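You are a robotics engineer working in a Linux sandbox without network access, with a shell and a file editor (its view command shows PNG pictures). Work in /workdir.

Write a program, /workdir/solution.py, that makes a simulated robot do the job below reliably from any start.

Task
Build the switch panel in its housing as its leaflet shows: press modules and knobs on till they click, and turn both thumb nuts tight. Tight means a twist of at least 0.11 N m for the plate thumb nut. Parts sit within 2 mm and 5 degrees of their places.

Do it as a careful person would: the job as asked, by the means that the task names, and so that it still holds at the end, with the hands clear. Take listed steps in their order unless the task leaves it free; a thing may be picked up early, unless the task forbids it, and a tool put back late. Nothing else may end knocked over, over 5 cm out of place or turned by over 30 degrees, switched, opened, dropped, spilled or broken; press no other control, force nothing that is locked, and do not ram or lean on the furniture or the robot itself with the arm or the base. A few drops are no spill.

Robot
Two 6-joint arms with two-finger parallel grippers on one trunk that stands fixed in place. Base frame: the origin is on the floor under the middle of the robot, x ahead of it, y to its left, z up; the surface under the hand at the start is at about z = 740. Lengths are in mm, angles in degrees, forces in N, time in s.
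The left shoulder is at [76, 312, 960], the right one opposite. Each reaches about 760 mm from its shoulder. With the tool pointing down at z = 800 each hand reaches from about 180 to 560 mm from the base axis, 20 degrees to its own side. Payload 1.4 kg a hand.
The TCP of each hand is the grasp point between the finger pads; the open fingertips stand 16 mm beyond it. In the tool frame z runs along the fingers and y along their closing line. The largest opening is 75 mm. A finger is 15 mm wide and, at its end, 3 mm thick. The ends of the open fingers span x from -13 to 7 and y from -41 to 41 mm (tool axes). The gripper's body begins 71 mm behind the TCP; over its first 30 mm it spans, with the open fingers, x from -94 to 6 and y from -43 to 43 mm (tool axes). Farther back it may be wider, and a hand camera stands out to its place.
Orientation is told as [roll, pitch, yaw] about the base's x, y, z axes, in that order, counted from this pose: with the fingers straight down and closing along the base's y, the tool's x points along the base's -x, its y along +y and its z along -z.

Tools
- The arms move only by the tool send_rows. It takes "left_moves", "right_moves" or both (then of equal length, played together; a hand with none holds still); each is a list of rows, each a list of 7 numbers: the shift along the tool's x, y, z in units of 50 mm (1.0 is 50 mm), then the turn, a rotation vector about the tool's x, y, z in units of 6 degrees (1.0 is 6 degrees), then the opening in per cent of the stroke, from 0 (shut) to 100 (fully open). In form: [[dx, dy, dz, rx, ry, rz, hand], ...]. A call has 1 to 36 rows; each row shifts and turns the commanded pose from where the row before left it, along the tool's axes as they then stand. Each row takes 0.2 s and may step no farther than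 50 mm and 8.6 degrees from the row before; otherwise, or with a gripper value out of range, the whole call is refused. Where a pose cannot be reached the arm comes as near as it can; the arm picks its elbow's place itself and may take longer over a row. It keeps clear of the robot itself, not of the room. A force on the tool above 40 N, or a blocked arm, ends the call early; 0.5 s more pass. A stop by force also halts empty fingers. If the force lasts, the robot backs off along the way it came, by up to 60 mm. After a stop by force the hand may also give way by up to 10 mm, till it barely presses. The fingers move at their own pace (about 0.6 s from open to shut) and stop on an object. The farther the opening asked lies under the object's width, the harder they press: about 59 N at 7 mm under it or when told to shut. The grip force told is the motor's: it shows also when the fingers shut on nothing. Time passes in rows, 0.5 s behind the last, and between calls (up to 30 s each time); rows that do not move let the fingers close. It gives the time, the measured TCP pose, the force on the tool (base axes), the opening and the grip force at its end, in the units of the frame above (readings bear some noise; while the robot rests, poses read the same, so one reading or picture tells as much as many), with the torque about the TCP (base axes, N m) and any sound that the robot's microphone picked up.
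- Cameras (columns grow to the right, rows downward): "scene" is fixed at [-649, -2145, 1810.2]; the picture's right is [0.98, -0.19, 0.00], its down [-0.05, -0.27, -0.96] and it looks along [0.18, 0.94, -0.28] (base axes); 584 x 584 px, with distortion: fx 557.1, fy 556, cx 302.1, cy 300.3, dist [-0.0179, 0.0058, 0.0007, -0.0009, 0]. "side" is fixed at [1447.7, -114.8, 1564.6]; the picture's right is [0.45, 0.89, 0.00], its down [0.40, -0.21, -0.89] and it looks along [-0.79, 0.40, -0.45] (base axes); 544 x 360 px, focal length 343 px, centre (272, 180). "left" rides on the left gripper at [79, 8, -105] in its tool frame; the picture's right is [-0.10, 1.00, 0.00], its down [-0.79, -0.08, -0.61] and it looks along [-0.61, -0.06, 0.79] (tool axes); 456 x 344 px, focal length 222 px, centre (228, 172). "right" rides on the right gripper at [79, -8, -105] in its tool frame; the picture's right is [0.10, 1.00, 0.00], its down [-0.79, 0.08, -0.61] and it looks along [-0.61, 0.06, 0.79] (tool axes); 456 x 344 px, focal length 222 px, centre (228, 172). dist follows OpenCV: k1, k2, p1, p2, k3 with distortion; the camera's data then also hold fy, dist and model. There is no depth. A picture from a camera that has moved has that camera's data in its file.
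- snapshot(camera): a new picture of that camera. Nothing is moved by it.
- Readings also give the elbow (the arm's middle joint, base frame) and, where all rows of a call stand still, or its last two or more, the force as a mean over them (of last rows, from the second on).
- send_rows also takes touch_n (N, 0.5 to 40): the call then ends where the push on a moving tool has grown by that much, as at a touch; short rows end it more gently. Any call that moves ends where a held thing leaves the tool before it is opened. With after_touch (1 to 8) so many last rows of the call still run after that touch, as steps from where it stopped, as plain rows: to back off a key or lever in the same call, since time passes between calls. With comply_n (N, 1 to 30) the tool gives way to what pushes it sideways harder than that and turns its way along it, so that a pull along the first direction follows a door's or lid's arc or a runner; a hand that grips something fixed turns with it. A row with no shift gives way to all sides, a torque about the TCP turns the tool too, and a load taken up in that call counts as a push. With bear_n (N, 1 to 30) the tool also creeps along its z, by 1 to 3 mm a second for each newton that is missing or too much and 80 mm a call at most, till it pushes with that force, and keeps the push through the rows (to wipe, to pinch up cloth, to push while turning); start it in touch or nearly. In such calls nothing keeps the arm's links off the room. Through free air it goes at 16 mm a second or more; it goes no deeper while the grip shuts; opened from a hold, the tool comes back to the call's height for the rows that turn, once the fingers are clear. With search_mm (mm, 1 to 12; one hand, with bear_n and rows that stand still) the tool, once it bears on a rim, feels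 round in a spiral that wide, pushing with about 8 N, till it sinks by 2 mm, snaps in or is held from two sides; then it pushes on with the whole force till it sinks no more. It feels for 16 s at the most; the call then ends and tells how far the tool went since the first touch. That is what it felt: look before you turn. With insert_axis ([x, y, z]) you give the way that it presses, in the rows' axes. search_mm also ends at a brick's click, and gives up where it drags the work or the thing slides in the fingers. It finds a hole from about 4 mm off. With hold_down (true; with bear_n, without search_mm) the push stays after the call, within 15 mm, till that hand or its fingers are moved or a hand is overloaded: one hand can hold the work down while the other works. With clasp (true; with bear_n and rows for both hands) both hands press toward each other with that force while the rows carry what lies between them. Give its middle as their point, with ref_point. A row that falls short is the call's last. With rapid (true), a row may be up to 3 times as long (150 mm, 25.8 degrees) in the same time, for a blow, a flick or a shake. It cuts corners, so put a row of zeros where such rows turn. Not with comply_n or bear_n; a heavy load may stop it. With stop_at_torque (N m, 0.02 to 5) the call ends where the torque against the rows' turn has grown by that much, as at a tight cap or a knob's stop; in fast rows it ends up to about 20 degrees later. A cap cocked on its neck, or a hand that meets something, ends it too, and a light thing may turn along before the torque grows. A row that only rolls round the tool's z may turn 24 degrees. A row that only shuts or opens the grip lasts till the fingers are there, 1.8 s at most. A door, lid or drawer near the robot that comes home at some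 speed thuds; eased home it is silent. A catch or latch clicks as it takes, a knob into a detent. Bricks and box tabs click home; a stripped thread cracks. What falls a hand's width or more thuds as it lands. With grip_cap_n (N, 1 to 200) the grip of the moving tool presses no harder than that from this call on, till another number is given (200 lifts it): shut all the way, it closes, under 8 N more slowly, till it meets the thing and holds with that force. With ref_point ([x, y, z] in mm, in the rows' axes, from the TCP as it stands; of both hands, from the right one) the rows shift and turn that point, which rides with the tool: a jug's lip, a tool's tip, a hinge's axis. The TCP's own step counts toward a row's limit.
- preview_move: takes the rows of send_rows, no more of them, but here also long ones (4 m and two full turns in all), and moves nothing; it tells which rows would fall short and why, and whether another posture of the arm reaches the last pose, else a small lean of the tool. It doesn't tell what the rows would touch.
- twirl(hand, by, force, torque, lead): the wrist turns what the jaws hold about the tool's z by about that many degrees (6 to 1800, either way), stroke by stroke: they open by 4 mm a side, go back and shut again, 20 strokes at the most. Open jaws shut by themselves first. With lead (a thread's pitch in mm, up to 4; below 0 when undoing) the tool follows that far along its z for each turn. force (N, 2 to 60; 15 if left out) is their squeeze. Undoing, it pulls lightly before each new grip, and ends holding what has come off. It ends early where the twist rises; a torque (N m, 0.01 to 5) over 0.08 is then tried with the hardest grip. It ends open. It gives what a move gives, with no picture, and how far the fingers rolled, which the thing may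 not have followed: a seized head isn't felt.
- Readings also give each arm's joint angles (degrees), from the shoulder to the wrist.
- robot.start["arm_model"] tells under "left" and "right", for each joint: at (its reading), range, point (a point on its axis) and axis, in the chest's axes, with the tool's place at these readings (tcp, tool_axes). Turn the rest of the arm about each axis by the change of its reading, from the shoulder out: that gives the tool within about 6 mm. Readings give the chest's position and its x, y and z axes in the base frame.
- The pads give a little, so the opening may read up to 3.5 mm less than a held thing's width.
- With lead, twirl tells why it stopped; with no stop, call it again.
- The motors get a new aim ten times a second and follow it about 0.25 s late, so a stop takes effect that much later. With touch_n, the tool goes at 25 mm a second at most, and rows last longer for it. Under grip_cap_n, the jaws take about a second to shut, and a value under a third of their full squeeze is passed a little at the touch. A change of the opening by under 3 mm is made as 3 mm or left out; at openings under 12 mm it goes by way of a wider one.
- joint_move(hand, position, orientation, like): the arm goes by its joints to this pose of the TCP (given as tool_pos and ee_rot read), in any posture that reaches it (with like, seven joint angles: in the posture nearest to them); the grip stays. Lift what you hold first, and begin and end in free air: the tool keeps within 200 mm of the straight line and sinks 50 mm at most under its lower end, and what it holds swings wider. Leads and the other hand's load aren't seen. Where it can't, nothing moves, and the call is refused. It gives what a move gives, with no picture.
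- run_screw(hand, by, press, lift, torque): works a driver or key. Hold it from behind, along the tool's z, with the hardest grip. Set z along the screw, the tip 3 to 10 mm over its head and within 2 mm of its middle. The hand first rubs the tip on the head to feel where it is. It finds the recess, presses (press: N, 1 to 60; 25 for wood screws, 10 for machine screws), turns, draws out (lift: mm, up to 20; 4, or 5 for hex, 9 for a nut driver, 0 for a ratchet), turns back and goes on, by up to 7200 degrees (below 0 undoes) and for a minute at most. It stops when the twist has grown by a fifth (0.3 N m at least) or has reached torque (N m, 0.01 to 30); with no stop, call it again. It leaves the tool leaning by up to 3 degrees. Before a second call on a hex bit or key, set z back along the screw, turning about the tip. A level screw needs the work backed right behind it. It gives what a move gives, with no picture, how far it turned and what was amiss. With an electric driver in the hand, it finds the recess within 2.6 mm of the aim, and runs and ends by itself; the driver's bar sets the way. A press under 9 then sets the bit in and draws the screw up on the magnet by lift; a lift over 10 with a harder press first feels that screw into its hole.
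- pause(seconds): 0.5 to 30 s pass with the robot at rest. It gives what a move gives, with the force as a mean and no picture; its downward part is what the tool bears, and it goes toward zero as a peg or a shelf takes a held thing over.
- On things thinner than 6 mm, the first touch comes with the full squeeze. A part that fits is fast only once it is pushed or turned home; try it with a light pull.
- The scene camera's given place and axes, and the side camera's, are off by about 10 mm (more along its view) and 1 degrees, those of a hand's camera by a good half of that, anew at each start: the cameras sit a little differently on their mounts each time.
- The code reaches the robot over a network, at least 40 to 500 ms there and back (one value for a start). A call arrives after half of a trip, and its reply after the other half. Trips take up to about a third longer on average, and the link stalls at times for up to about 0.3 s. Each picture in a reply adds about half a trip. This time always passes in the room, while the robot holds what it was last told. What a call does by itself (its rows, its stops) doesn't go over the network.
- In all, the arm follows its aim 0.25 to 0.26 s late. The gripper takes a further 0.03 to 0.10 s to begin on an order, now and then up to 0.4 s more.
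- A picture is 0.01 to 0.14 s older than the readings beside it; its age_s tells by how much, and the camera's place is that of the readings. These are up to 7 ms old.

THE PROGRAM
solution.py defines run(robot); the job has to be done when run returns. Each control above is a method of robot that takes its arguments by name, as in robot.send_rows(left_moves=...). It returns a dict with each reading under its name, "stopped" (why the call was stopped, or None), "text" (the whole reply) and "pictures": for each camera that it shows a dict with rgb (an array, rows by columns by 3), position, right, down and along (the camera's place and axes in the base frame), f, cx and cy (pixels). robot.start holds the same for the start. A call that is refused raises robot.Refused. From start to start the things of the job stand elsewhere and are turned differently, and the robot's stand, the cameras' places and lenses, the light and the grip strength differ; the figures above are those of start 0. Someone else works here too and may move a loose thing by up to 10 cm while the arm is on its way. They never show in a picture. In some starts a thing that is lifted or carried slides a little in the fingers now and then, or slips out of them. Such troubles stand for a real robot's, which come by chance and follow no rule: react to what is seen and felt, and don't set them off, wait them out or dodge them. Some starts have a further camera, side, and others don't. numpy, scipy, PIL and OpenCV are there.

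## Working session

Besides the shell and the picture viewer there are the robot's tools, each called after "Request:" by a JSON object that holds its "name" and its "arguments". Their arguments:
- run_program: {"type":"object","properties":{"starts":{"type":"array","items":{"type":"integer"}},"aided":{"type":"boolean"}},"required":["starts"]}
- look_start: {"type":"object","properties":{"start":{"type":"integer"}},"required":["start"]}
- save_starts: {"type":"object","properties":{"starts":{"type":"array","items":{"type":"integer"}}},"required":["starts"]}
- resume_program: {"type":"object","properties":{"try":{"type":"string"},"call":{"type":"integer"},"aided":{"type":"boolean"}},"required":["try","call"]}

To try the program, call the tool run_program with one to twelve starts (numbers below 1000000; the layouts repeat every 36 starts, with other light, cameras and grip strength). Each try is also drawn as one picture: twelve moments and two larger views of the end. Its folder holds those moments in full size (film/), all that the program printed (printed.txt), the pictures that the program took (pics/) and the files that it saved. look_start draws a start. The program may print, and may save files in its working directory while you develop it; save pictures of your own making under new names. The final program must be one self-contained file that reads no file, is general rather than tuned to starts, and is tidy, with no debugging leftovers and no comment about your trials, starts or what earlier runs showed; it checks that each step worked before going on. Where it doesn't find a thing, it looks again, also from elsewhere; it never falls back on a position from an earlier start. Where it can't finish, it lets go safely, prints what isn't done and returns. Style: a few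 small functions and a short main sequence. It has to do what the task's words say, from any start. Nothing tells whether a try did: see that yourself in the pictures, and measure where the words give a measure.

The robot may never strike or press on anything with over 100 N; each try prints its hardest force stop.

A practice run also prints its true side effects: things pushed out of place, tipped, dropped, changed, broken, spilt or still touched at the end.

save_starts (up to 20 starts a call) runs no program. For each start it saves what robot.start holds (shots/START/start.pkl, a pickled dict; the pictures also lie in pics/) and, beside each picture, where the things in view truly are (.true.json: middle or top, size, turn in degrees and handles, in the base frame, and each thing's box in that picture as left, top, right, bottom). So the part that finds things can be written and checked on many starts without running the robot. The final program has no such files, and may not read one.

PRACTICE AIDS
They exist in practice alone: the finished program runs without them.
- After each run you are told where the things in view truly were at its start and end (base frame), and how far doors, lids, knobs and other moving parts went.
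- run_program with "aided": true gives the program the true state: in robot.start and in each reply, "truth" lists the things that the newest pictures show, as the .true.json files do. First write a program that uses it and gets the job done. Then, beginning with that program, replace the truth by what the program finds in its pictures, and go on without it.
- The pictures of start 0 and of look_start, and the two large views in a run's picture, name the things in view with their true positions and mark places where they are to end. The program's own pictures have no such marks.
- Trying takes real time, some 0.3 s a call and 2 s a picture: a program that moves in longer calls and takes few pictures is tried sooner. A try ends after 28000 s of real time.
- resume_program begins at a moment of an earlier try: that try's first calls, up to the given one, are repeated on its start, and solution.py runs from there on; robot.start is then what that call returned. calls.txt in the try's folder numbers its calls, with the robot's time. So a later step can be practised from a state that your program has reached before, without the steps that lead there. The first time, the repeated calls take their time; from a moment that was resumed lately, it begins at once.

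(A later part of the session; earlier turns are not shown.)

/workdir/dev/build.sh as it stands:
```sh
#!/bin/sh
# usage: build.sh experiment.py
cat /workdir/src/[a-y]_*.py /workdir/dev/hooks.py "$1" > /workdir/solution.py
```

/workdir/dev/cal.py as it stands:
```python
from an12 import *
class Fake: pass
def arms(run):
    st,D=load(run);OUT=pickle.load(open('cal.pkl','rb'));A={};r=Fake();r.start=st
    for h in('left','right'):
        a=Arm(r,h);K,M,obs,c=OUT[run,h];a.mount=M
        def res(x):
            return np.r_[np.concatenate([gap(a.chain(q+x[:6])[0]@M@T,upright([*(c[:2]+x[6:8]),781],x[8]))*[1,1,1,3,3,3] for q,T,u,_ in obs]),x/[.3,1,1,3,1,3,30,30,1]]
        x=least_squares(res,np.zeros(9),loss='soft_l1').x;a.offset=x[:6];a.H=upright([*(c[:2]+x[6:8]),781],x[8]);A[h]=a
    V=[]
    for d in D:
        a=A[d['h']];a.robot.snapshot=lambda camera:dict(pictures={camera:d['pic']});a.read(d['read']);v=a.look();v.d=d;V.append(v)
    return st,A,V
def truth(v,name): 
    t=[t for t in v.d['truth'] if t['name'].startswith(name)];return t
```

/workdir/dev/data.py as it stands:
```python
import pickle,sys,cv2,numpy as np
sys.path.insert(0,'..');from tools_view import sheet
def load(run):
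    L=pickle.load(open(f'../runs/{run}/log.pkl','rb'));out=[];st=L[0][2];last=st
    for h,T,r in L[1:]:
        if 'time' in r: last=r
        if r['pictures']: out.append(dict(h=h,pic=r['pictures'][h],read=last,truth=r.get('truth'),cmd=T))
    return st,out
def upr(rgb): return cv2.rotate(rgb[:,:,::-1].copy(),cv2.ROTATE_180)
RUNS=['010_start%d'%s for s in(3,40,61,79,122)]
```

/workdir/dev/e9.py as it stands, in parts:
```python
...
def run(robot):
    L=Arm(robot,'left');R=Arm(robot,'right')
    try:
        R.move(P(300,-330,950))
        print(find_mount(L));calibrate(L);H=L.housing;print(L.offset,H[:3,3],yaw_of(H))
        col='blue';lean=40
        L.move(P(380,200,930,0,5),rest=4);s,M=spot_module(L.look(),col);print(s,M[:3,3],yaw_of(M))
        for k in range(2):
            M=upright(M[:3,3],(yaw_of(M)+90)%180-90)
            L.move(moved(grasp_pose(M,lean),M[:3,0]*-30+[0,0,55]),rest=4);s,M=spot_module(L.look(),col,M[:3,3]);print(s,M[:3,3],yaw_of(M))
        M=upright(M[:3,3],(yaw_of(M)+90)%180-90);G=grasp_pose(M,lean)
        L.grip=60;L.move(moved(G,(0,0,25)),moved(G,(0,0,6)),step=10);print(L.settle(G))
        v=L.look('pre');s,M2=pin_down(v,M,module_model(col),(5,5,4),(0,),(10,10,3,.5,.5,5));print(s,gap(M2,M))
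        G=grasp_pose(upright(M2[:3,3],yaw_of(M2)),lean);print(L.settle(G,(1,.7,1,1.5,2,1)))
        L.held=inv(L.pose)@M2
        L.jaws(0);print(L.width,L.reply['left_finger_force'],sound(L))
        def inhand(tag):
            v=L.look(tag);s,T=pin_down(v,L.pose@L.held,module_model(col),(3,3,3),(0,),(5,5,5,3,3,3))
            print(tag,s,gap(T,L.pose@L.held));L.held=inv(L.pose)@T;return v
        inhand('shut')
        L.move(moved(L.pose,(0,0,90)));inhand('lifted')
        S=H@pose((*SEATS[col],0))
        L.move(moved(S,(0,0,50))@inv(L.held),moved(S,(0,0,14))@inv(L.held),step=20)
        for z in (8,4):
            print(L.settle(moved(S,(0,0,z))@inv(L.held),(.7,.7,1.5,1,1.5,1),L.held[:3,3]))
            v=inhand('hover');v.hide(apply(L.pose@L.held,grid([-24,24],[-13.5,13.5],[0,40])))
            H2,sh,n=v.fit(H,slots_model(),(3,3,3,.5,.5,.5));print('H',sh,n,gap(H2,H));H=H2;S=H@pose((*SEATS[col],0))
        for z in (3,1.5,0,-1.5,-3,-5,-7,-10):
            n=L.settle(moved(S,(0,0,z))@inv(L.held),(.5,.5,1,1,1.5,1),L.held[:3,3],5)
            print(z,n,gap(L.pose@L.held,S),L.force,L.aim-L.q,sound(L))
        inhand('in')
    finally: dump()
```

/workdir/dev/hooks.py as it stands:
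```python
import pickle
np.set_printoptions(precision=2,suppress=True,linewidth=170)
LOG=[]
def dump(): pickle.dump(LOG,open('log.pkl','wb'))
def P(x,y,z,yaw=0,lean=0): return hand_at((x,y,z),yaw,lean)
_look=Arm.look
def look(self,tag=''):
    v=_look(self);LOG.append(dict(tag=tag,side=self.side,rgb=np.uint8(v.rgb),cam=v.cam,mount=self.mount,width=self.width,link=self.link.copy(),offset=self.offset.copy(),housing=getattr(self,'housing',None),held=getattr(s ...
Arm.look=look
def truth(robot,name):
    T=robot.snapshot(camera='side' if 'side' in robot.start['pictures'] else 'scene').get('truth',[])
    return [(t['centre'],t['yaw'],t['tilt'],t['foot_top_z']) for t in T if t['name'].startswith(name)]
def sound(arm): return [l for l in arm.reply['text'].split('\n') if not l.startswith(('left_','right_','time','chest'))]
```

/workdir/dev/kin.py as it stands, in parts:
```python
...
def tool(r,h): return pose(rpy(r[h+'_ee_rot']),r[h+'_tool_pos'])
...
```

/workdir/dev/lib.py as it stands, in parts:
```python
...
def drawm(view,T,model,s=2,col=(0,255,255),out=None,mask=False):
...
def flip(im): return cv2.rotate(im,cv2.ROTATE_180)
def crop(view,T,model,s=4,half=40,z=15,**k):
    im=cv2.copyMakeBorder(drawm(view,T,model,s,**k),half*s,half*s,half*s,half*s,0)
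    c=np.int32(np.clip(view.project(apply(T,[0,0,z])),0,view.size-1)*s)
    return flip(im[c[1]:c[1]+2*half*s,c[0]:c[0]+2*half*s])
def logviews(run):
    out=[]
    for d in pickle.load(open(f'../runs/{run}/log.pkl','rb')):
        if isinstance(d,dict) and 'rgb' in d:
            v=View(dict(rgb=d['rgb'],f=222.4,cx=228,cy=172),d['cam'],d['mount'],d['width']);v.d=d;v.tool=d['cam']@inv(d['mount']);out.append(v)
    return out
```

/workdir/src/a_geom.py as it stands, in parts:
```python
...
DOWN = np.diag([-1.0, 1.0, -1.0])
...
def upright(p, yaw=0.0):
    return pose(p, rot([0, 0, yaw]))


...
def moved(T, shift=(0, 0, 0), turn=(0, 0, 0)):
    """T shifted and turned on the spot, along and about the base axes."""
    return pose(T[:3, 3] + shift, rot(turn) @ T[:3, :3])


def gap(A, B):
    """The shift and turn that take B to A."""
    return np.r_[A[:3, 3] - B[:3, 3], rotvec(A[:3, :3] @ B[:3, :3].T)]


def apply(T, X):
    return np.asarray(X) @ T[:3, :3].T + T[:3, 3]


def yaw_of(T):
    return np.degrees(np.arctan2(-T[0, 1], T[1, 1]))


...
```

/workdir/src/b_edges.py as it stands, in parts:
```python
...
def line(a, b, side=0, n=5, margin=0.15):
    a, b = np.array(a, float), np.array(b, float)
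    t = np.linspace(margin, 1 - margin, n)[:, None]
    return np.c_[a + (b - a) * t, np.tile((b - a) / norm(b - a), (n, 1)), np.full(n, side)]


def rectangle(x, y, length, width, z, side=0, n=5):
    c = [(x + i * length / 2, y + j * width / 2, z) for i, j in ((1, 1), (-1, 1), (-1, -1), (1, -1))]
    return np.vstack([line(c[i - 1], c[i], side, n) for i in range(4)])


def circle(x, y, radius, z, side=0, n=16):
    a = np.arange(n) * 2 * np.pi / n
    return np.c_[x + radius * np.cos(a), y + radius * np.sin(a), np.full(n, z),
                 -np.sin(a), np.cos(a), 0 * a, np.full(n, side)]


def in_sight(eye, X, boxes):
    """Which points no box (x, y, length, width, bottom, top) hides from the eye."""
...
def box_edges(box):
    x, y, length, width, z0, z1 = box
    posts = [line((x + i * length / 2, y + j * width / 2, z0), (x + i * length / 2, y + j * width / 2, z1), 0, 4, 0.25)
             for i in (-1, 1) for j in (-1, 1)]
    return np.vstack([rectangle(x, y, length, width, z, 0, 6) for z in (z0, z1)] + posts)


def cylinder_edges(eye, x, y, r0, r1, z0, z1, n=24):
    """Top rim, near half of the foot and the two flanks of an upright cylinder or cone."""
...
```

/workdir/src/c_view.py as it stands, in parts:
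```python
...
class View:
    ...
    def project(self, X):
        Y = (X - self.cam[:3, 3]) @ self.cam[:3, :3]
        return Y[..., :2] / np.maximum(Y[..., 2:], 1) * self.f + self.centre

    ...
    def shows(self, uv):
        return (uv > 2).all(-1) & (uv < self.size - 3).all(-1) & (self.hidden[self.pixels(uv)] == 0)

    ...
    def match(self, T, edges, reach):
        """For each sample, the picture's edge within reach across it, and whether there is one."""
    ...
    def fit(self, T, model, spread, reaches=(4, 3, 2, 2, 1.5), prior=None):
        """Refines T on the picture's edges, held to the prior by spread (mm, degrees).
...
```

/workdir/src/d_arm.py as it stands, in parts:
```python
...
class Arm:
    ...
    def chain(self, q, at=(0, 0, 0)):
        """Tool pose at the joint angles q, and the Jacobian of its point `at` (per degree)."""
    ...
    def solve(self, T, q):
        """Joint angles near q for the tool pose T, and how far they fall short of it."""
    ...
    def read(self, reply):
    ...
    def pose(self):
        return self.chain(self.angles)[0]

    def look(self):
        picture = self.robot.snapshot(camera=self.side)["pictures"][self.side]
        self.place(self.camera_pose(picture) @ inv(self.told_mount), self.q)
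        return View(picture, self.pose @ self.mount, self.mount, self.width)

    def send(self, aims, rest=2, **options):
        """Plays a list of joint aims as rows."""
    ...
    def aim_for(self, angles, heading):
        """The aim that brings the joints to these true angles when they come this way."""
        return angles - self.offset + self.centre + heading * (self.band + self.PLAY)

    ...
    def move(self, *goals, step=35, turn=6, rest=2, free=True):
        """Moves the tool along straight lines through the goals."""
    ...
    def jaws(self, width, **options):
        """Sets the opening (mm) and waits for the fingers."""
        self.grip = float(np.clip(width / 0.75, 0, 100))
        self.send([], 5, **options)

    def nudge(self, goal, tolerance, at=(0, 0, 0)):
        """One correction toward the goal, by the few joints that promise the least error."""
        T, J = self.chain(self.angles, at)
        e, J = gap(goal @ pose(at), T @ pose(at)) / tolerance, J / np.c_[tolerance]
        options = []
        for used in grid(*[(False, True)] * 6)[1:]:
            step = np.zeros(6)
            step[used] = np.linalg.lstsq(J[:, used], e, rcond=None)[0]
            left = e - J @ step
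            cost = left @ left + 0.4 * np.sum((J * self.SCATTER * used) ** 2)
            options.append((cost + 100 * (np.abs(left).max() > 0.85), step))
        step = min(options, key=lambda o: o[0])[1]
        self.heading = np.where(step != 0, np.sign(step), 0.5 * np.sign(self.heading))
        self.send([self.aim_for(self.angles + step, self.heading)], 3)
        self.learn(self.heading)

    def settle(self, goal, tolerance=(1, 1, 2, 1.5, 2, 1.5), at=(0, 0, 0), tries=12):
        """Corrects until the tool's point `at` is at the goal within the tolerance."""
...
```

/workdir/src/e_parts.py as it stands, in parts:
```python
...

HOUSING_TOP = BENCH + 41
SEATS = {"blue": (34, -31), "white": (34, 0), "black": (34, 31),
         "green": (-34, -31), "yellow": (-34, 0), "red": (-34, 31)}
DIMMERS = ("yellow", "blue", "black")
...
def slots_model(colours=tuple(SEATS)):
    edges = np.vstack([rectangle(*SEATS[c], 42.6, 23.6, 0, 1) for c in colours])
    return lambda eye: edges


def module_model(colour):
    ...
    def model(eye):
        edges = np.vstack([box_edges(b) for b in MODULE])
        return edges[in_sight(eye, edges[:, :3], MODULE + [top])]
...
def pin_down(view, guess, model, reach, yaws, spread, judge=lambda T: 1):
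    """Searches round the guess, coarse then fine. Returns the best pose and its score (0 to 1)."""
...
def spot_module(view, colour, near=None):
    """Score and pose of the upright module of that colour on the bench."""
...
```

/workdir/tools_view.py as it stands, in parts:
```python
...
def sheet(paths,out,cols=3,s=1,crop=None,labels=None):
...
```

View /workdir/v/a.png

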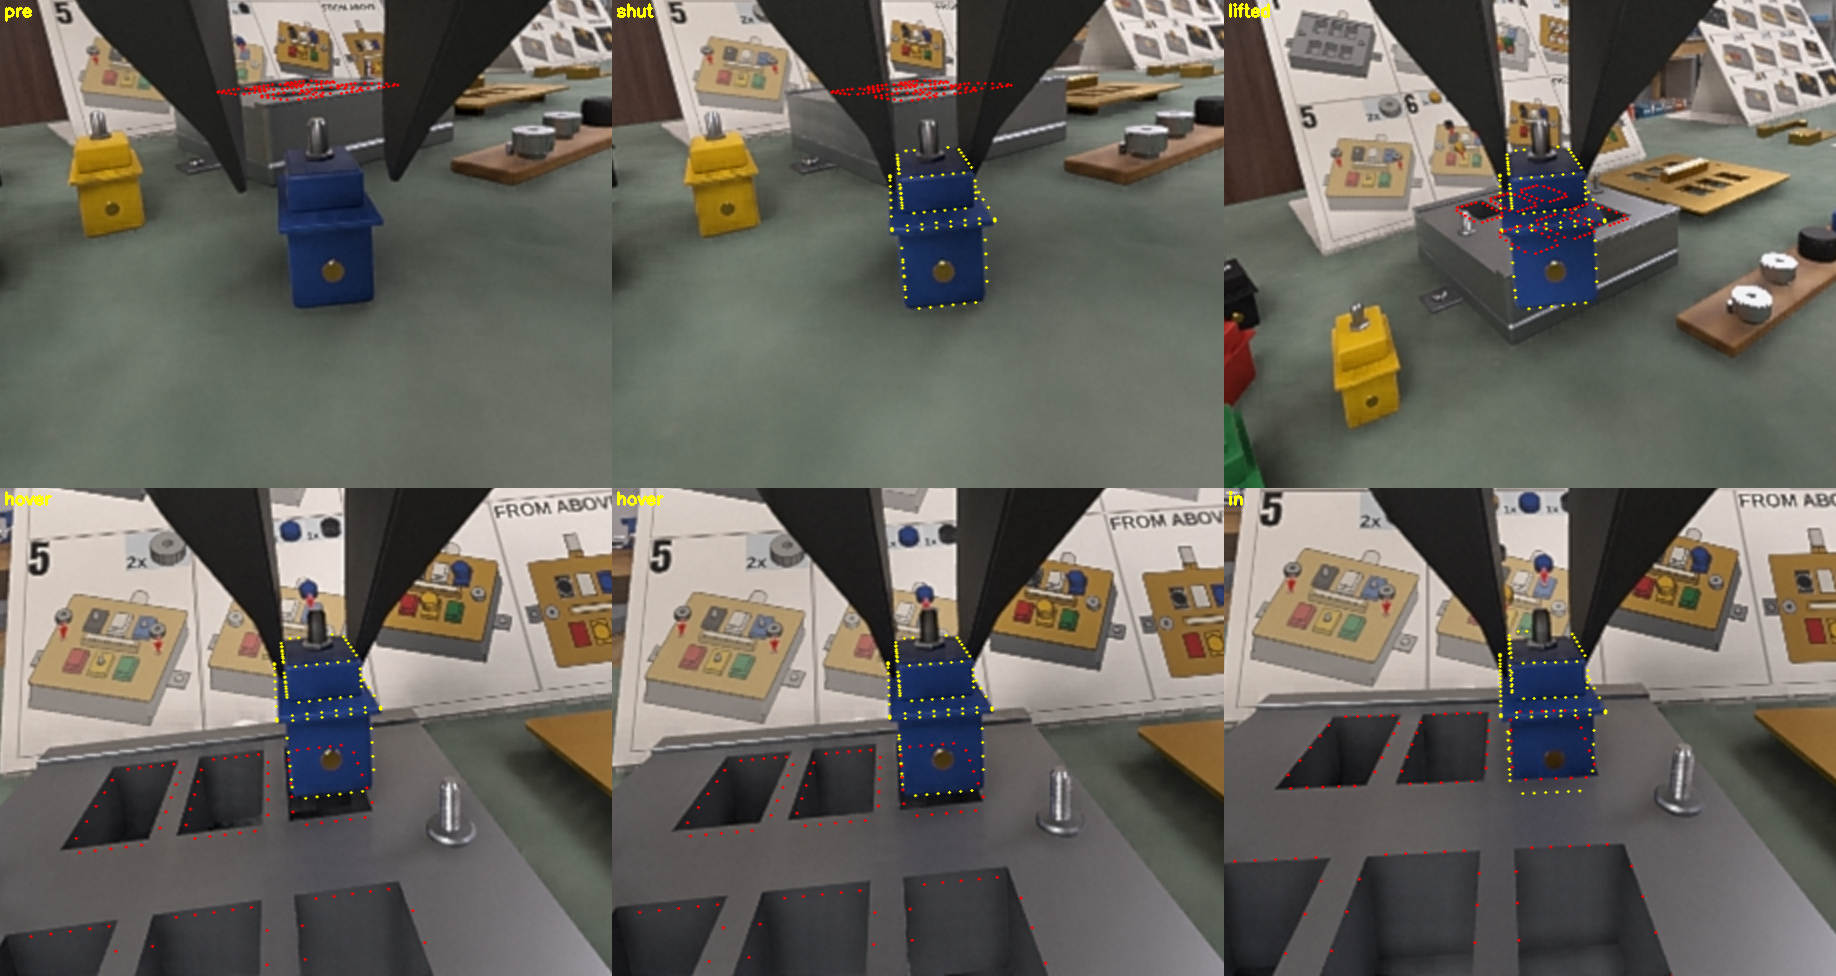

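```bash
cd /workdir/src; python3 - <<'E'
s=open('d_arm.py').read()
s=s.replace('''    def nudge(self''','''    def load(self, angles, force, at=(0, 0, 0), torque=(0, 0, 0)):
        """How far the aims must lie beyond the joints to exert this force (N) and torque (N mm)."""
        J = self.chain(angles, at)[1]
        return (np.degrees(J[:3]).T @ force + J[3:].T @ torque) / self.STIFFNESS

    def nudge(self''')
open('d_arm.py','w').write(s)
E
cd ../dev; sed -i "s/('left_','right_','time','chest')/('left','right','time','chest')/" hooks.py; python3 - <<'E'
s=open('e9.py').read()
s=s.replace("(3,3,3),(0,),(5,5,5,3,3,3))","(3,3,3),(0,),(1,1,1,.3,.3,.3))")
i=s.index("        for z in (3,1.5,0")
s=s[:i]+'''        at=L.held[:3,3];tol=(.4,.4,1.5,1,1.5,.7)
        def goal(dx,dy,z): return moved(S,(dx,dy,z))@inv(L.held)
        for dx,dy in [(0,0),(1,0),(-1,0),(0,1),(0,-1),(2,0),(-2,0),(0,2),(0,-2),(3,0),(-3,0),(0,3),(0,-3),(2,2),(0,0)]:
            L.move(goal(dx,dy,5));n=L.settle(goal(dx,dy,3),tol,at);g0=gap(L.pose@L.held,S)
            L.move(goal(dx,dy,-6),step=2,free=False);g1=gap(L.pose@L.held,S)
            a=L.aim+L.load(L.angles,np.array([0,0,-3.]),at);L.send([a],3);g2=gap(L.pose@L.held,S)
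            print(dx,dy,n,g0[:3],g1,g2[:3])
        inhand('in')
        L.move(goal(0,0,-25),step=4,free=False);print(gap(L.pose@L.held,S),sound(L))
        q=L.solve(goal(0,0,-25),L.angles)[0]
        for f in (4,8,12,16,20,25,30,15,0):
            L.send([L.aim_for(q,L.heading*(f>0))+L.load(q,np.array([0,0,-f]),at+L.held[:3,2]*30)],3);print(f,gap(L.pose@L.held,S),L.force,sound(L))
        L.jaws(29);L.move(moved(L.pose,(-10,0,40)),step=10,rest=4);L.look('after');print(truth(robot,'blue'))
    finally: dump()
'''
open('e9.py','w').write(s)
E
./build.sh e9.py
```

```text
(no output)
```

Request:
{"name": "run_program", "arguments": {"starts": [0], "aided": true}}

```text
start 0: the program ran to its end; ended at 315 s after 204 calls; force stops 0; side effects: none; picture: runs/013_start0/film.png
truly, at the start (base frame, mm): brass cover plate middle [590.0, -185.0, 760.0], turned -90.0 degrees; black dimmer module middle [630.0, 231.0, 764.0], turned -81.0 degrees; white switch module middle [404.0, 245.0, 760.0], turned -94.0 degrees; blue dimmer module middle [402.0, 132.0, 764.0], turned -121.0 degrees; red switch module middle [545.0, 242.0, 760.0], turned -122.0 degrees; yellow dimmer module middle [505.0, 175.0, 764.0], turned -99.0 degrees; green switch module middle [471.0, 237.0, 760.0], turned -83.0 degrees; plate thumb nut middle [415.0, -9.0, 755.0], turned -91.0 degrees; plate thumb nut middle [425.0, -58.0, 755.0], turned -94.0 degrees; black dimmer knob middle [425.0, -110.0, 756.0], turned -90.0 degrees; blue dimmer knob middle [425.0, -162.0, 756.0], turned -90.0 degrees; yellow dimmer knob middle [425.0, -214.0, 756.0], turned -90.0 degrees; water pipe leaflet middle [420.0, 696.0, 873.0], turned 180.0 degrees
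truly, at the end (base frame, mm): brass cover plate middle [590.0, -185.0, 760.0], turned -90.0 degrees; black dimmer module middle [630.0, 231.0, 764.0], turned -81.0 degrees; white switch module middle [404.0, 245.0, 760.0], turned -94.0 degrees; blue dimmer module middle [594.0, -1.0, 783.0], turned -90.0 degrees; red switch module middle [545.0, 242.0, 760.0], turned -122.0 degrees; yellow dimmer module middle [505.0, 175.0, 764.0], turned -99.0 degrees; green switch module middle [471.0, 237.0, 760.0], turned -83.0 degrees; plate thumb nut middle [415.0, -9.0, 755.0], turned -91.0 degrees; plate thumb nut middle [425.0, -58.0, 755.0], turned -94.0 degrees; black dimmer knob middle [425.0, -110.0, 756.0], turned -90.0 degrees; blue dimmer knob middle [425.0, -162.0, 756.0], turned -90.0 degrees; yellow dimmer knob middle [425.0, -214.0, 756.0], turned -90.0 degrees; switch panel leaflet middle [795.0, -42.0, 873.0], turned -88.0 degrees; copper lock lever middle [415.0, -530.0, 757.0], turned -90.0 degrees; black lock lever middle [470.0, -530.0, 757.0], turned -90.0 degrees; brass lock lever middle [525.0, -530.0, 757.0], turned -90.0 degrees
.8   0.85  0.54 -0.13 -0.21  0.36]
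1
20.1 59.2 []
shut 0.8709677419354839 [ 0.24  0.24  0.27  0.02 -0.06  0.02]
lifted 0.8225806451612904 [-0.5   0.38  0.19  0.01  0.   -0.  ]
5
hover 0.8095238095238095 [ 0.35  0.11 -0.04  0.15 -0.03  0.06]
H 1.0 71 [-0.06  1.17  2.04 -0.05 -0.1   0.1 ]
7
hover 0.8787878787878788 [ 0.7   0.05 -0.17  0.09 -0.07  0.07]
H 0.9861111111111112 71 [-0.21 -0.18 -0.25 -0.07  0.02  0.07]
0 0 5 [-0.15  0.05  2.7 ] [ 0.7  -1.1  -0.91 -0.05 -0.31  0.25] [ 0.15 -1.21 -8.69]
1 0 7 [ 1.35 -0.27  4.21] [ 1.02 -0.46 -5.51 -0.13 -0.13  0.15] [ -0.06  -0.43 -11.12]
-1 0 9 [-0.99 -0.12  1.9 ] [-0.25  1.05 -2.22 -0.24 -0.11  0.09] [-0.18  0.66 -5.31]
0 1 8 [-0.07  1.07  3.81] [-1.19  0.04 -2.91  0.35 -0.02 -0.35] [-1.78  0.19 -4.02]
0 -1 4 [ 0.24 -0.85  3.68] [ 0.06 -0.68 -1.43 -0.08 -0.12  0.17] [-0.28 -0.45 -2.41]
2 0 8 [1.94 0.13 2.62] [ 1.66 -0.08 -5.43  0.13 -0.11  0.05] [ 1.15  0.14 -9.83]
-2 0 7 [-1.67 -0.08  2.88] [-2.05  0.3  -1.   -0.16 -0.21  0.05] [-2.76  0.38 -2.09]
0 2 5 [-0.18  2.12  2.1 ] [-0.21  1.88 -3.2   0.17 -0.11 -0.04] [-0.83  2.21 -3.9 ]
0 -2 4 [ 0.02 -2.11  1.66] [ 2.37 -3.9  -2.16 -0.25 -0.56 -0.26] [ 2.96 -4.57 -2.87]
3 0 2 [3.26 0.24 2.82] [ 1.29  0.14 -8.97 -0.07  0.29  0.22] [ 1.07  0.29 -9.9 ]
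-3 0 5 [-2.67  0.27  2.48] [-3.36 -0.19 -2.59  0.37 -0.33 -0.01] [-3.82  0.12 -3.4 ]
0 3 6 [-0.3   3.34  3.11] [-0.19  1.88 -0.29  0.13 -0.42 -0.2 ] [-0.79  2.01 -1.39]
0 -3 99 [ 2.51 -4.28 11.67] [-1.65 -0.81 -1.03  0.66  0.27 -0.03] [-2.45 -1.43 -2.22]
2 2 8 [1.66 2.18 2.02] [ 7.05 -0.23  0.72 -0.56 -1.09 -0.01] [ 5.16  0.67 -2.91]
0 0 99 [-1.06  0.9   1.6 ] [-0.94 -1.21 -0.91 -0.28 -0.1  -0.16] [-1.61 -1.51 -1.81]
in 0.9552238805970149 [-0.44  0.14  0.29  0.17  0.02  0.08]
[  0.98   0.08 -11.4   -0.31  -0.79  -0.02] []
4 [  0.37   0.49 -19.85  -0.15  -0.54  -0.01] [ 0.8 -1.3  8.7] []
8 [ -0.41   0.94 -21.74  -0.06  -0.35   0.03] [-5.9  4.2 10.2] []
12 [ -1.78   1.03 -29.14   0.12   0.22  -0.08] [-1.4 -1.2 12.9] []
16 [ -3.54   1.78 -32.45   0.29   0.61  -0.14] [-0.2 -1.5 17.1] ['heard: snap']
20 [ -5.06   2.4  -35.06   0.45   1.    -0.19] [-2.6  1.5 20.4] []
25 [ -7.69   3.54 -40.48   0.83   1.79  -0.26] [-2.5  0.1 24.6] []
30 [ -9.22   4.56 -44.78   0.9    1.9   -0.25] [ 5.2 -5.3 28.8] []
15 [ -3.52   0.97 -31.96   0.02   0.51  -0.22] [ 1.1 -1.8 16.2] []
0 [  1.21  -0.11 -24.93  -0.16  -0.49   0.06] [-9.1  7.8 -4.3] []
[([594.0, -1.0, 783.0], -90.0, 0, [758.0, 807.0]), ([425.0, -162.0, 756.0], -90.0, 0, [748.0, 765.0])]
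```

```bash
cd /workdir/dev; sed -i 's/BENCH + 41/BENCH + 43/' ../src/e_parts.py; python3 - <<'E'
s=open('e9.py').read()
i=s.index("        for dx,dy in [(0,0)")
s=s[:i]+'''        Z=lambda:gap(L.pose@L.held,S)
        L.move(goal(0,6,5));L.settle(goal(0,6,2),np.array(tol)*2,at);q=L.solve(goal(0,6,0),L.angles)[0]
        for f in (0,5,10,15):
            L.send([L.aim_for(q,np.array([0,1,0,0,0,0]))+L.load(q,np.array([0,0,-f]),at)],4);print(f,Z(),L.force);L.look('load%d'%f)
        L.move(goal(0,0,6),rest=4);inhand('x')
        for f in (3,6):
          for dx,dy in [(2.5,0),(-2,0),(0,2),(0,-2),(2,2),(-2,-2)]:
            L.move(goal(dx,dy,5));n=L.settle(goal(dx,dy,1.5),np.array(tol)*1.5,at);g0=Z();out=[]
            q=L.solve(goal(dx,dy,0),L.angles)[0];hd=np.array([0,1,0,0,0,0]);k=0
            for turn in range(7):
                aims=[]
                for i in range(8):
                    k+=1;r=.8+k/8*.55;a=k*np.pi/4
                    aims.append(L.aim_for(q,hd)+L.load(q,np.array([r*np.cos(a),r*np.sin(a),-f]),at))
                L.send(aims,0);out.append(Z()[:3])
                if Z()[2]<-4-f*.65: break
            print(f,dx,dy,g0[:3],len(out),*np.round(out[::2],1),np.round(out[-1],1))
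          L.move(goal(0,0,6),rest=4);inhand('x')
        for dx,dy in [(2.5,0),(0,2),(-2,-2)]:
            L.move(goal(dx,dy,5));n=L.settle(goal(dx,dy,1.5),np.array(tol)*1.5,at)
            L.send([],2,bear_n=6,search_mm=8,insert_axis=[float(x) for x in -L.pose[2,:3]]);print(dx,dy,Z(),L.reply['stopped'],sound(L),L.reply['time'])
            L.aim,L.command=L.q.copy(),L.read_pose
            L.move(moved(L.pose,(0,0,40)),free=False)
            T=L.chain(L.q)[0];r=robot.joint_move(hand='left',position=[float(x) for x in T[:3,3]],orientation=[float(x) for x in Rotation.from_matrix(T[:3,:3]@DOWN).as_euler('xyz',degrees=True)])
            L.aim,L.command=L.q.copy(),T;L.read(r);print(L.aim-L.q)
    finally: dump()
'''
s=s.replace("print(L.settle(G))","L.settle(G)").replace(";print(s,M[:3,3],yaw_of(M))","")
open('e10.py','w').write(s)
E
sed -i "/print('sight'/d" ../src/f_setup.py; ./build.sh e10.py
```

```text
(no output)
```

Request:
{"name": "run_program", "arguments": {"starts": [0]}}

```text
start 0: the program ran to its end; ended at 386 s after 211 calls; force stops 1, the hardest at 40 N; side effects: gs blue is still touched; picture: runs/014_start0/film.png
truly, at the start (base frame, mm): brass cover plate middle [590.0, -185.0, 760.0], turned -90.0 degrees; black dimmer module middle [630.0, 231.0, 764.0], turned -81.0 degrees; white switch module middle [404.0, 245.0, 760.0], turned -94.0 degrees; blue dimmer module middle [402.0, 132.0, 764.0], turned -121.0 degrees; red switch module middle [545.0, 242.0, 760.0], turned -122.0 degrees; yellow dimmer module middle [505.0, 175.0, 764.0], turned -99.0 degrees; green switch module middle [471.0, 237.0, 760.0], turned -83.0 degrees; plate thumb nut middle [415.0, -9.0, 755.0], turned -91.0 degrees; plate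 thumb nut middle [425.0, -58.0, 755.0], turned -94.0 degrees; black dimmer knob middle [425.0, -110.0, 756.0], turned -90.0 degrees; blue dimmer knob middle [425.0, -162.0, 756.0], turned -90.0 degrees; yellow dimmer knob middle [425.0, -214.0, 756.0], turned -90.0 degrees; water pipe leaflet middle [420.0, 696.0, 873.0], turned 180.0 degrees
truly, at the end (base frame, mm): brass cover plate middle [590.0, -185.0, 760.0], turned -90.0 degrees; black dimmer module middle [630.0, 231.0, 764.0], turned -81.0 degrees; white switch module middle [404.0, 245.0, 760.0], turned -94.0 degrees; blue dimmer module middle [598.0, -8.0, 818.0], turned -90.0 degrees; red switch module middle [545.0, 242.0, 760.0], turned -122.0 degrees; yellow dimmer module middle [505.0, 175.0, 764.0], turned -99.0 degrees; green switch module middle [471.0, 237.0, 760.0], turned -83.0 degrees; plate thumb nut middle [415.0, -9.0, 755.0], turned -91.0 degrees; plate thumb nut middle [425.0, -58.0, 755.0], turned -94.0 degrees; black dimmer knob middle [425.0, -110.0, 756.0], turned -90.0 degrees; blue dimmer knob middle [425.0, -162.0, 756.0], turned -90.0 degrees; yellow dimmer knob middle [425.0, -214.0, 756.0], turned -90.0 degrees; switch panel leaflet middle [795.0, -42.0, 873.0], turned -88.0 degrees; copper lock lever middle [415.0, -530.0, 757.0], turned -90.0 degrees; black lock lever middle [470.0, -530.0, 757.0], turned -90.0 degrees; brass lock lever middle [525.0, -530.0, 757.0], turned -90.0 degrees
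14 -0.05] [-5.2  4.   5.9]
10 [-2.18  6.19 -4.49  0.69  0.64 -0.11] [-7.2  5.5 11.8]
15 [-4.12  7.13 -6.78  0.93  1.13 -0.17] [-3.8  2.4 16.9]
x 0.8507462686567164 [ 0.46 -0.11 -0.15 -0.08  0.05 -0.02]
3 2.5 0 [2.39 0.56 3.03] 1 [ 1.1  0.9 -8.8] [ 1.1  0.9 -8.8]
3 -2 0 [-2.26 -0.22  0.54] 4 [-2.6  0.1 -1.5] [ 0.5  0.1 -5.9] [ 0.9 -0.2 -7.3]
3 0 2 [0.38 1.49 0.96] 5 [-2.6  3.5 -1.4] [ 1.2  1.8 -3.3] [ 2.3  1.  -6.1] [ 2.3  1.  -6.1]
3 0 -2 [-0.47 -2.21  1.62] 4 [-3.5 -0.2 -2.1] [ 0.  -1.2 -2.1] [ 0.9 -0.8 -7.3]
3 2 2 [2.59 1.44 1.15] 3 [ 2.   1.8 -1.5] [ 1.6  0.5 -9.7] [ 1.6  0.5 -9.7]
3 -2 -2 [-1.9  -1.79  0.24] 6 [-2.2 -1.6 -1.4] [ 0.8 -4.9 -1.3] [ 3.4 -8.4 -0.7] [ 1.9 -0.5 -7.9]
x 0.9104477611940298 [ 0.27 -0.03 -0.01 -0.1   0.01  0.02]
6 2.5 0 [ 2.56 -0.31  2.74] 1 [  0.5   0.3 -13.5] [  0.5   0.3 -13.5]
6 -2 0 [-2.39  0.18  1.55] 7 [-4.5  2.3 -3. ] [-3.7  3.  -2.9] [-2.5  2.3 -2.3] [ 0.9  0.3 -9.2] [ 0.9  0.3 -9.2]
6 0 2 [0.57 1.74 1.36] 6 [-2.2  3.7 -2.6] [-1.6  4.2 -2.6] [-0.3  2.9 -2.3] [  1.6   0.7 -10.7]
6 0 -2 [ 2.39 -3.82 11.11] 5 [-3.5  0.2 -2.8] [-2.3 -0.5 -2.7] [  1.1  -0.2 -10.4] [  1.1  -0.2 -10.4]
6 2 2 [1.6  2.2  1.37] 7 [ 0.3  3.1 -2.5] [ 3.1  1.8 -2.5] [ 5.1  0.4 -2. ] [ 9.3 -0.4 -1.8] [ 9.3 -0.4 -1.8]
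6 -2 -2 [-2.42 -1.84  0.94] 6 [-4.1 -0.7 -3.1] [-3.9 -0.9 -2.8] [ 0.7 -0.3 -7.2] [  1.5   0.4 -15.1]
x 0.7323943661971831 [-0.62  0.01  0.46  0.09  0.12  0.1 ]
2.5 0 [  2.46   1.94 -15.04   1.18   1.29   0.32] stopped in row 2 (left hand): it sank and bears again, or is held from two sides; the commanded pose is now the measured one ['the left tool went since the first touch: [-0.5, -0.5, -6.8]', 'stops so far: 1, the hardest at 40 N', 'stopped in row 2 (left hand): it sank and bears again, or is held from two sides; the commanded pose is now the measured one'] 334.0
[-0.09 -0.21  0.23 -0.16 -0.04 -0.04]
0 2 [  2.51   0.97 -15.5   -0.4   -0.77   0.16] stopped in row 2 (left hand): it sank and bears again, or is held from two sides; the commanded pose is now the measured one ['the left tool went since the first touch: [-0.1, -0.1, -7.1]', 'stops so far: 1, the hardest at 40 N', 'stopped in row 2 (left hand): it sank and bears again, or is held from two sides; the commanded pose is now the measured one'] 354.7
[-0.09 -0.06 -0.07 -0.03 -0.07  0.02]
-2 -2 [ 8.63 -9.76 -1.96 -2.99 -2.84  0.02] None ['the left tool went since the first touch: [1.1, -0.5, 0.0]', 'stops so far: 1, the hardest at 40 N'] 383.8
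[-0.06 -0.05 -0.09  0.01 -0.02 -0.02]
```

```bash
cd /workdir/dev; cat ../runs/014_start0/printed.txt | head -22; cat > t.py <<'E'
from lib import *
V=[v for v in logviews('014_start0') if v.d['tag'][:1] in('l','x')][1:];ims=[]
for v in V:
    T=v.tool@v.d['held']
    ims.append(crop(v,T,module_model('blue'),3,70,22))
sheet(ims,'../v/a.png',4,labels=[v.d['tag'] for v in V])
E
python3 t.py
```

```text
True
[-0.    0.33 -0.29  1.01 -0.53  1.05] [558.36  24.62 783.  ] -0.6275112625151986
0.8235294117647058 [-0.65  0.09  0.27  0.02 -0.28 -0.47]
1
20.1 59.1 []
shut 0.8507462686567164 [-0.52  0.14  0.03 -0.17  0.    0.  ]
lifted 0.7313432835820896 [-0.05  0.15  0.07 -0.12 -0.02  0.05]
6
hover 0.8656716417910447 [-0.44  0.26  0.09  0.08  0.02  0.11]
H 1.0 71 [-0.11  0.86  2.18 -0.14 -0.09  0.14]
3
hover 0.835820895522388 [-0.12  0.01  0.03  0.01  0.03  0.04]
H 1.0 71 [-0.33  0.5  -1.17  0.08  0.06 -0.06]
0 [-0.43  5.47 -0.55  0.4  -0.01 -0.03] [-13.    8.7   1.1]
5 [-1.29  6.24 -2.18  0.52  0.14 -0.05] [-5.2  4.   5.9]
10 [-2.18  6.19 -4.49  0.69  0.64 -0.11] [-7.2  5.5 11.8]
15 [-4.12  7.13 -6.78  0.93  1.13 -0.17] [-3.8  2.4 16.9]
x 0.8507462686567164 [ 0.46 -0.11 -0.15 -0.08  0.05 -0.02]
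3 2.5 0 [2.39 0.56 3.03] 1 [ 1.1  0.9 -8.8] [ 1.1  0.9 -8.8]
3 -2 0 [-2.26 -0.22  0.54] 4 [-2.6  0.1 -1.5] [ 0.5  0.1 -5.9] [ 0.9 -0.2 -7.3]
3 0 2 [0.38 1.49 0.96] 5 [-2.6  3.5 -1.4] [ 1.2  1.8 -3.3] [ 2.3  1.  -6.1] [ 2.3  1.  -6.1]
3 0 -2 [-0.47 -2.21  1.62] 4 [-3.5 -0.2 -2.1] [ 0.  -1.2 -2.1] [ 0.9 -0.8 -7.3]
```

View /workdir/v/a.png

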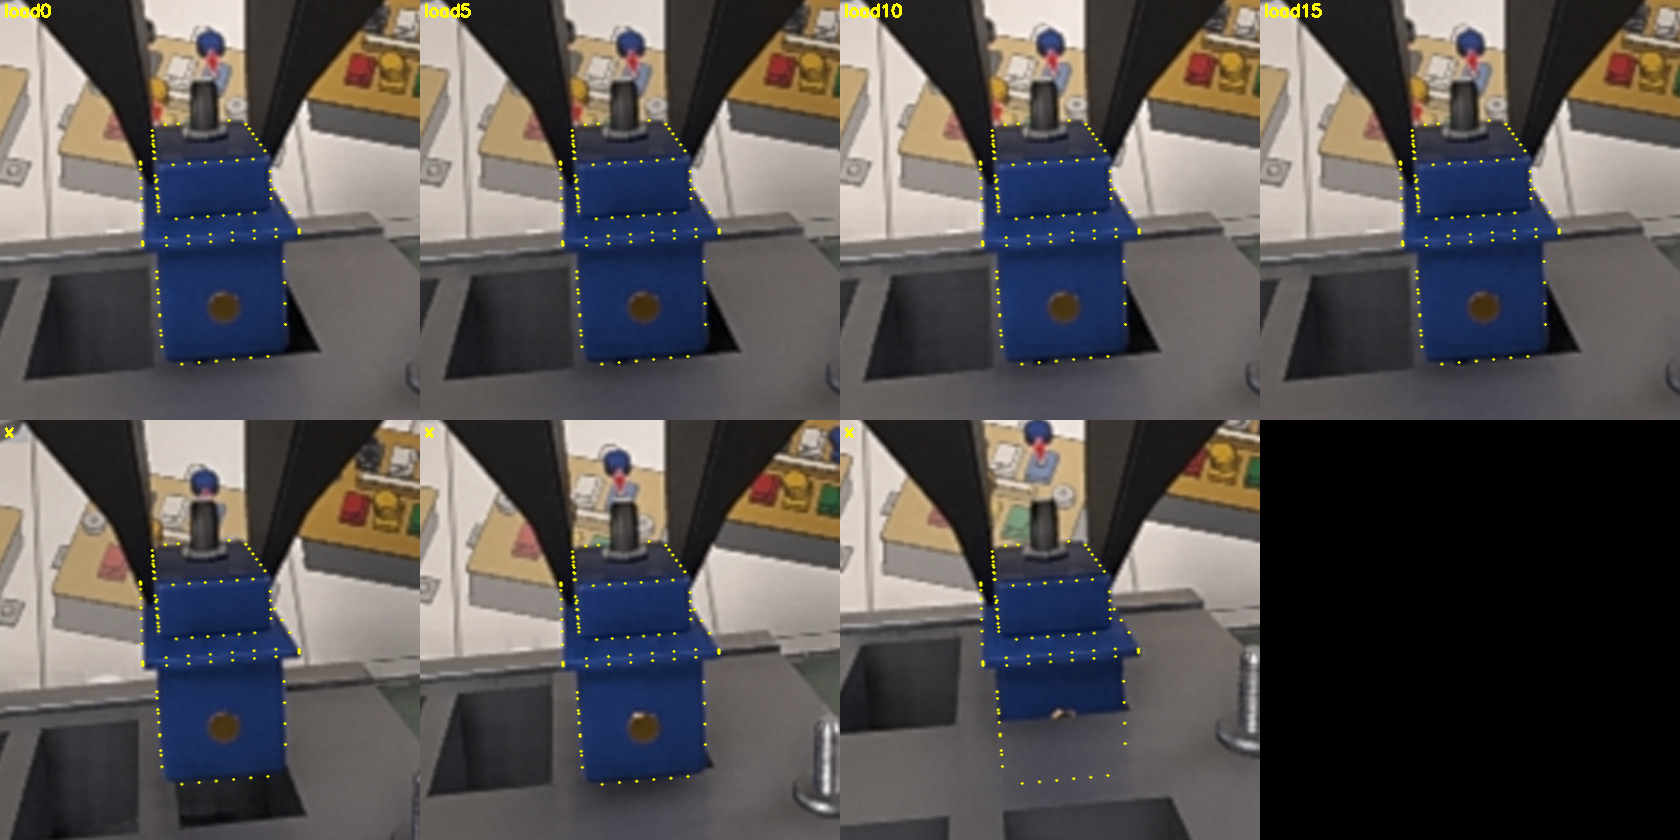

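```bash
cd /workdir/dev; cat >> lib.py <<'E'
def bundle(items,make,p0,psd,spread,its=5,reach=2):
    """items: [view,T,extra]; make(p,extra)->model(eye); returns p"""
    p=np.array(p0,float);m=len(p);T0=[i[1] for i in items]
    for it in range(its):
        N=m+6*len(items);A=np.zeros((N,N));b=np.zeros(N);res=[]
        for i,(v,T,x) in enumerate(items):
            eye=apply(inv(T),v.cam[:3,3]);E,vis=make(p,x,eye);n,off,sh=v.match(T,E,reach);ok=~np.isnan(off)&vis;uv=v.project(apply(T,E[:,:3]))
            def f(z):
                E2=make(p+z[:m],x,eye)[0]
                return ((v.project(apply(moved(T,z[m:m+3],z[m+3:]),E2[:,:3]))-uv)*n).sum(1)[ok] if len(E2)==len(E) else np.zeros(ok.sum())
            J=np.array([f(e*1e-4)/1e-4 for e in np.eye(m+6)]).T;r=off[ok];w=1/(1+(r/.4)**2)/.4**2;k=np.r_[0:m,m+6*i:m+6+6*i]
            A[np.ix_(k,k)]+=J.T@(J*w[:,None]);b[k]+=J.T@(w*r);res.append(np.median(np.abs(r)))
            pw=1/np.array(spread)**2;A[k[m:],k[m:]]+=pw;g=gap(T0[i],T);b[k[m:]]+=pw*g
        pw=1/np.array(psd)**2;A[:m,:m]+=np.diag(pw);b[:m]+=pw*(p0-p)
        x=np.linalg.solve(A,b);p+=x[:m]
        for i,z in enumerate(items): z[1]=moved(z[1],x[m+6*i:m+3+6*i],x[m+3+6*i:m+6+6*i])
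    print('res',np.median(res),np.max(res),'\np',p,'\nsd',np.sqrt(np.diag(inv(A))[:m]));return p
E
cat > t.py <<'E'
from cal import *
IT=[]
for run in RUNS[1:4]:
    st,A,V=arms(run)
    for i,v in enumerate(V):
        if v.d['h']!='left': continue
        for col in SEATS:
            t=[t for t in truth(v,col) if 'module' in t['name']]
            if not t or norm(np.array(t[0]['centre'])-v.cam[:3,3])>210 or not v.shows(v.project(np.array(t[0]['centre']))): continue
            s,T=spot_module(v,col)
            if s>.7: IT.append([v,upright(T[:3,3],yaw_of(T)),col])
for run in('012_start0','013_start0'):
    for v in logviews(run):
        if v.d['tag'] in('shut','lifted','hover'): IT.append([v,v.tool@v.d['held'],'blue'])
for it in IT: it[1]=it[0].fit(it[1],module_model(it[2]),(5,5,5,.3,.3,2))[0]
print(len(IT))
def make(p,col,eye):
    B=[(0,0,p[0],p[1],0,p[2]),(0,0,48,27,p[2],p[3]),(0,0,p[4],p[5],p[3],p[6])]
    a=np.arange(10)*np.pi/5;s=np.sign(eye[0]);dot=np.c_[np.full(10,s*(p[0]/2+.3)),p[7]*np.cos(a),p[8]+p[7]*np.sin(a),0*a,-np.sin(a),np.cos(a),0*a]
    E=[box_edges(b) for b in B]+[dot]
    if col in DIMMERS: E.append(cylinder_edges(eye,0,0,p[9],p[10],40,48,4)[-12:]);top=(0,0,4,4,36,49)
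    else: top=(0,0,p[11],p[12],p[6],p[13]);E.append(box_edges(top))
    E=np.vstack(E);return E,in_sight(eye,E[:,:3],B+[top])
p=bundle(IT,make,[41.8,22.8,24.8,26.2,31.5,20.6,36.5,2.7,11,3,2.7,24,14,40],[1]*11+[3]*3,(9,9,9,.3,.3,1),8)
def mod(col):
    def m(eye): E,v=make(p,col,eye);return E[v]
    return m
sheet([crop(v,T,mod(c),4,int(6500/norm(T[:3,3]-v.cam[:3,3])),22) for v,T,c in IT[::6]],'../v/a.png',5)
E
python3 t.py
```

```text
26
res 0.22556122865660871 0.35136509545071826 
p [41.04 22.61 25.02 25.46 31.46 21.21 36.03  2.87 10.15  3.03  2.92 23.58 13.9  40.23] 
sd [0.14 0.05 0.08 0.07 0.07 0.04 0.08 0.02 0.05 0.05 0.06 0.12 0.05 0.09]
```

View /workdir/v/a.png

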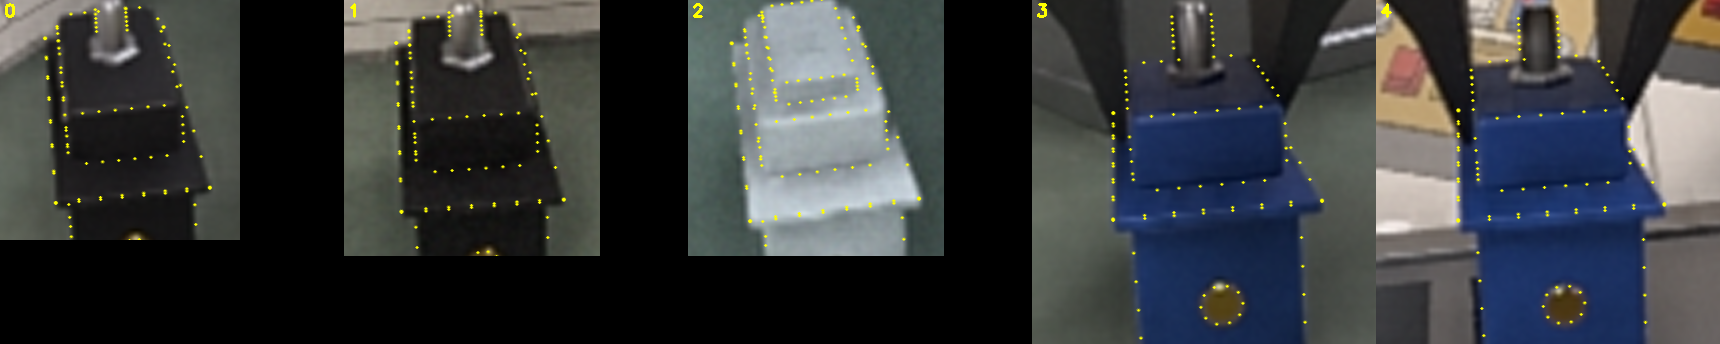

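```bash
cd /workdir/dev; cat > t.py <<'E'
from cal import *
IT=[];PL=[]
for run in RUNS[1:4]:
    st,A,V=arms(run)
    for i,v in enumerate(V):
        H=A[v.d['h']].H
        if norm(H[:3,3]-v.cam[:3,3])<260:
            s,T=pin_down(v,H,slots_model(),(6,6,4),(0,),(9,9,9,2,2,2))
            if s>.9: IT.append([v,T,None])
print(len(IT))
def make(p,col,eye):
    a,b,h,r,sy,sz,cr,cz,c=p[:9]
    E=[rectangle(x,y,p[9],p[10],0,1) for x,y in SEATS.values()]
    for s in(-1,1):
        E+=[line((-58,s*a,0),(58,s*a,0),0,12,.05),line((s*b,-70,h),(s*b,70,h),0,14,.05),cylinder_edges(eye,0,s*sy,r,r,3,13,4)[-12:],circle(0,s*sy,cr,cz,0,12)]
        E+=[line((0,s*sy-1,sz),(0,s*sy+1,sz),0,2)]
    E=np.vstack(E);return E,in_sight(eye,E[:,:3],[(0,s*60,5,5,0,12) for s in(-1,1)])
p=bundle(IT,make,[73,73,1,2.5,60,15.5,6,1,62,42.6,23.6],[2]*11,(9,9,9,1,1,1),8,3)
def m(eye): E,v=make(p,0,eye);return E[v]
sheet([flip(drawm(v,T,m,2))[250:] for v,T,c in IT[1::9]],'../v/a.png',2)
E
python3 t.py
```

```text
43
res 0.07670114915521112 0.12704142104709448 
p [73.07 72.99  2.27  2.5  59.99 14.69  5.96  1.74 62.   42.61 23.66] 
sd [0.02 0.02 0.02 2.   0.03 0.04 0.02 0.02 2.   0.02 0.02]
```

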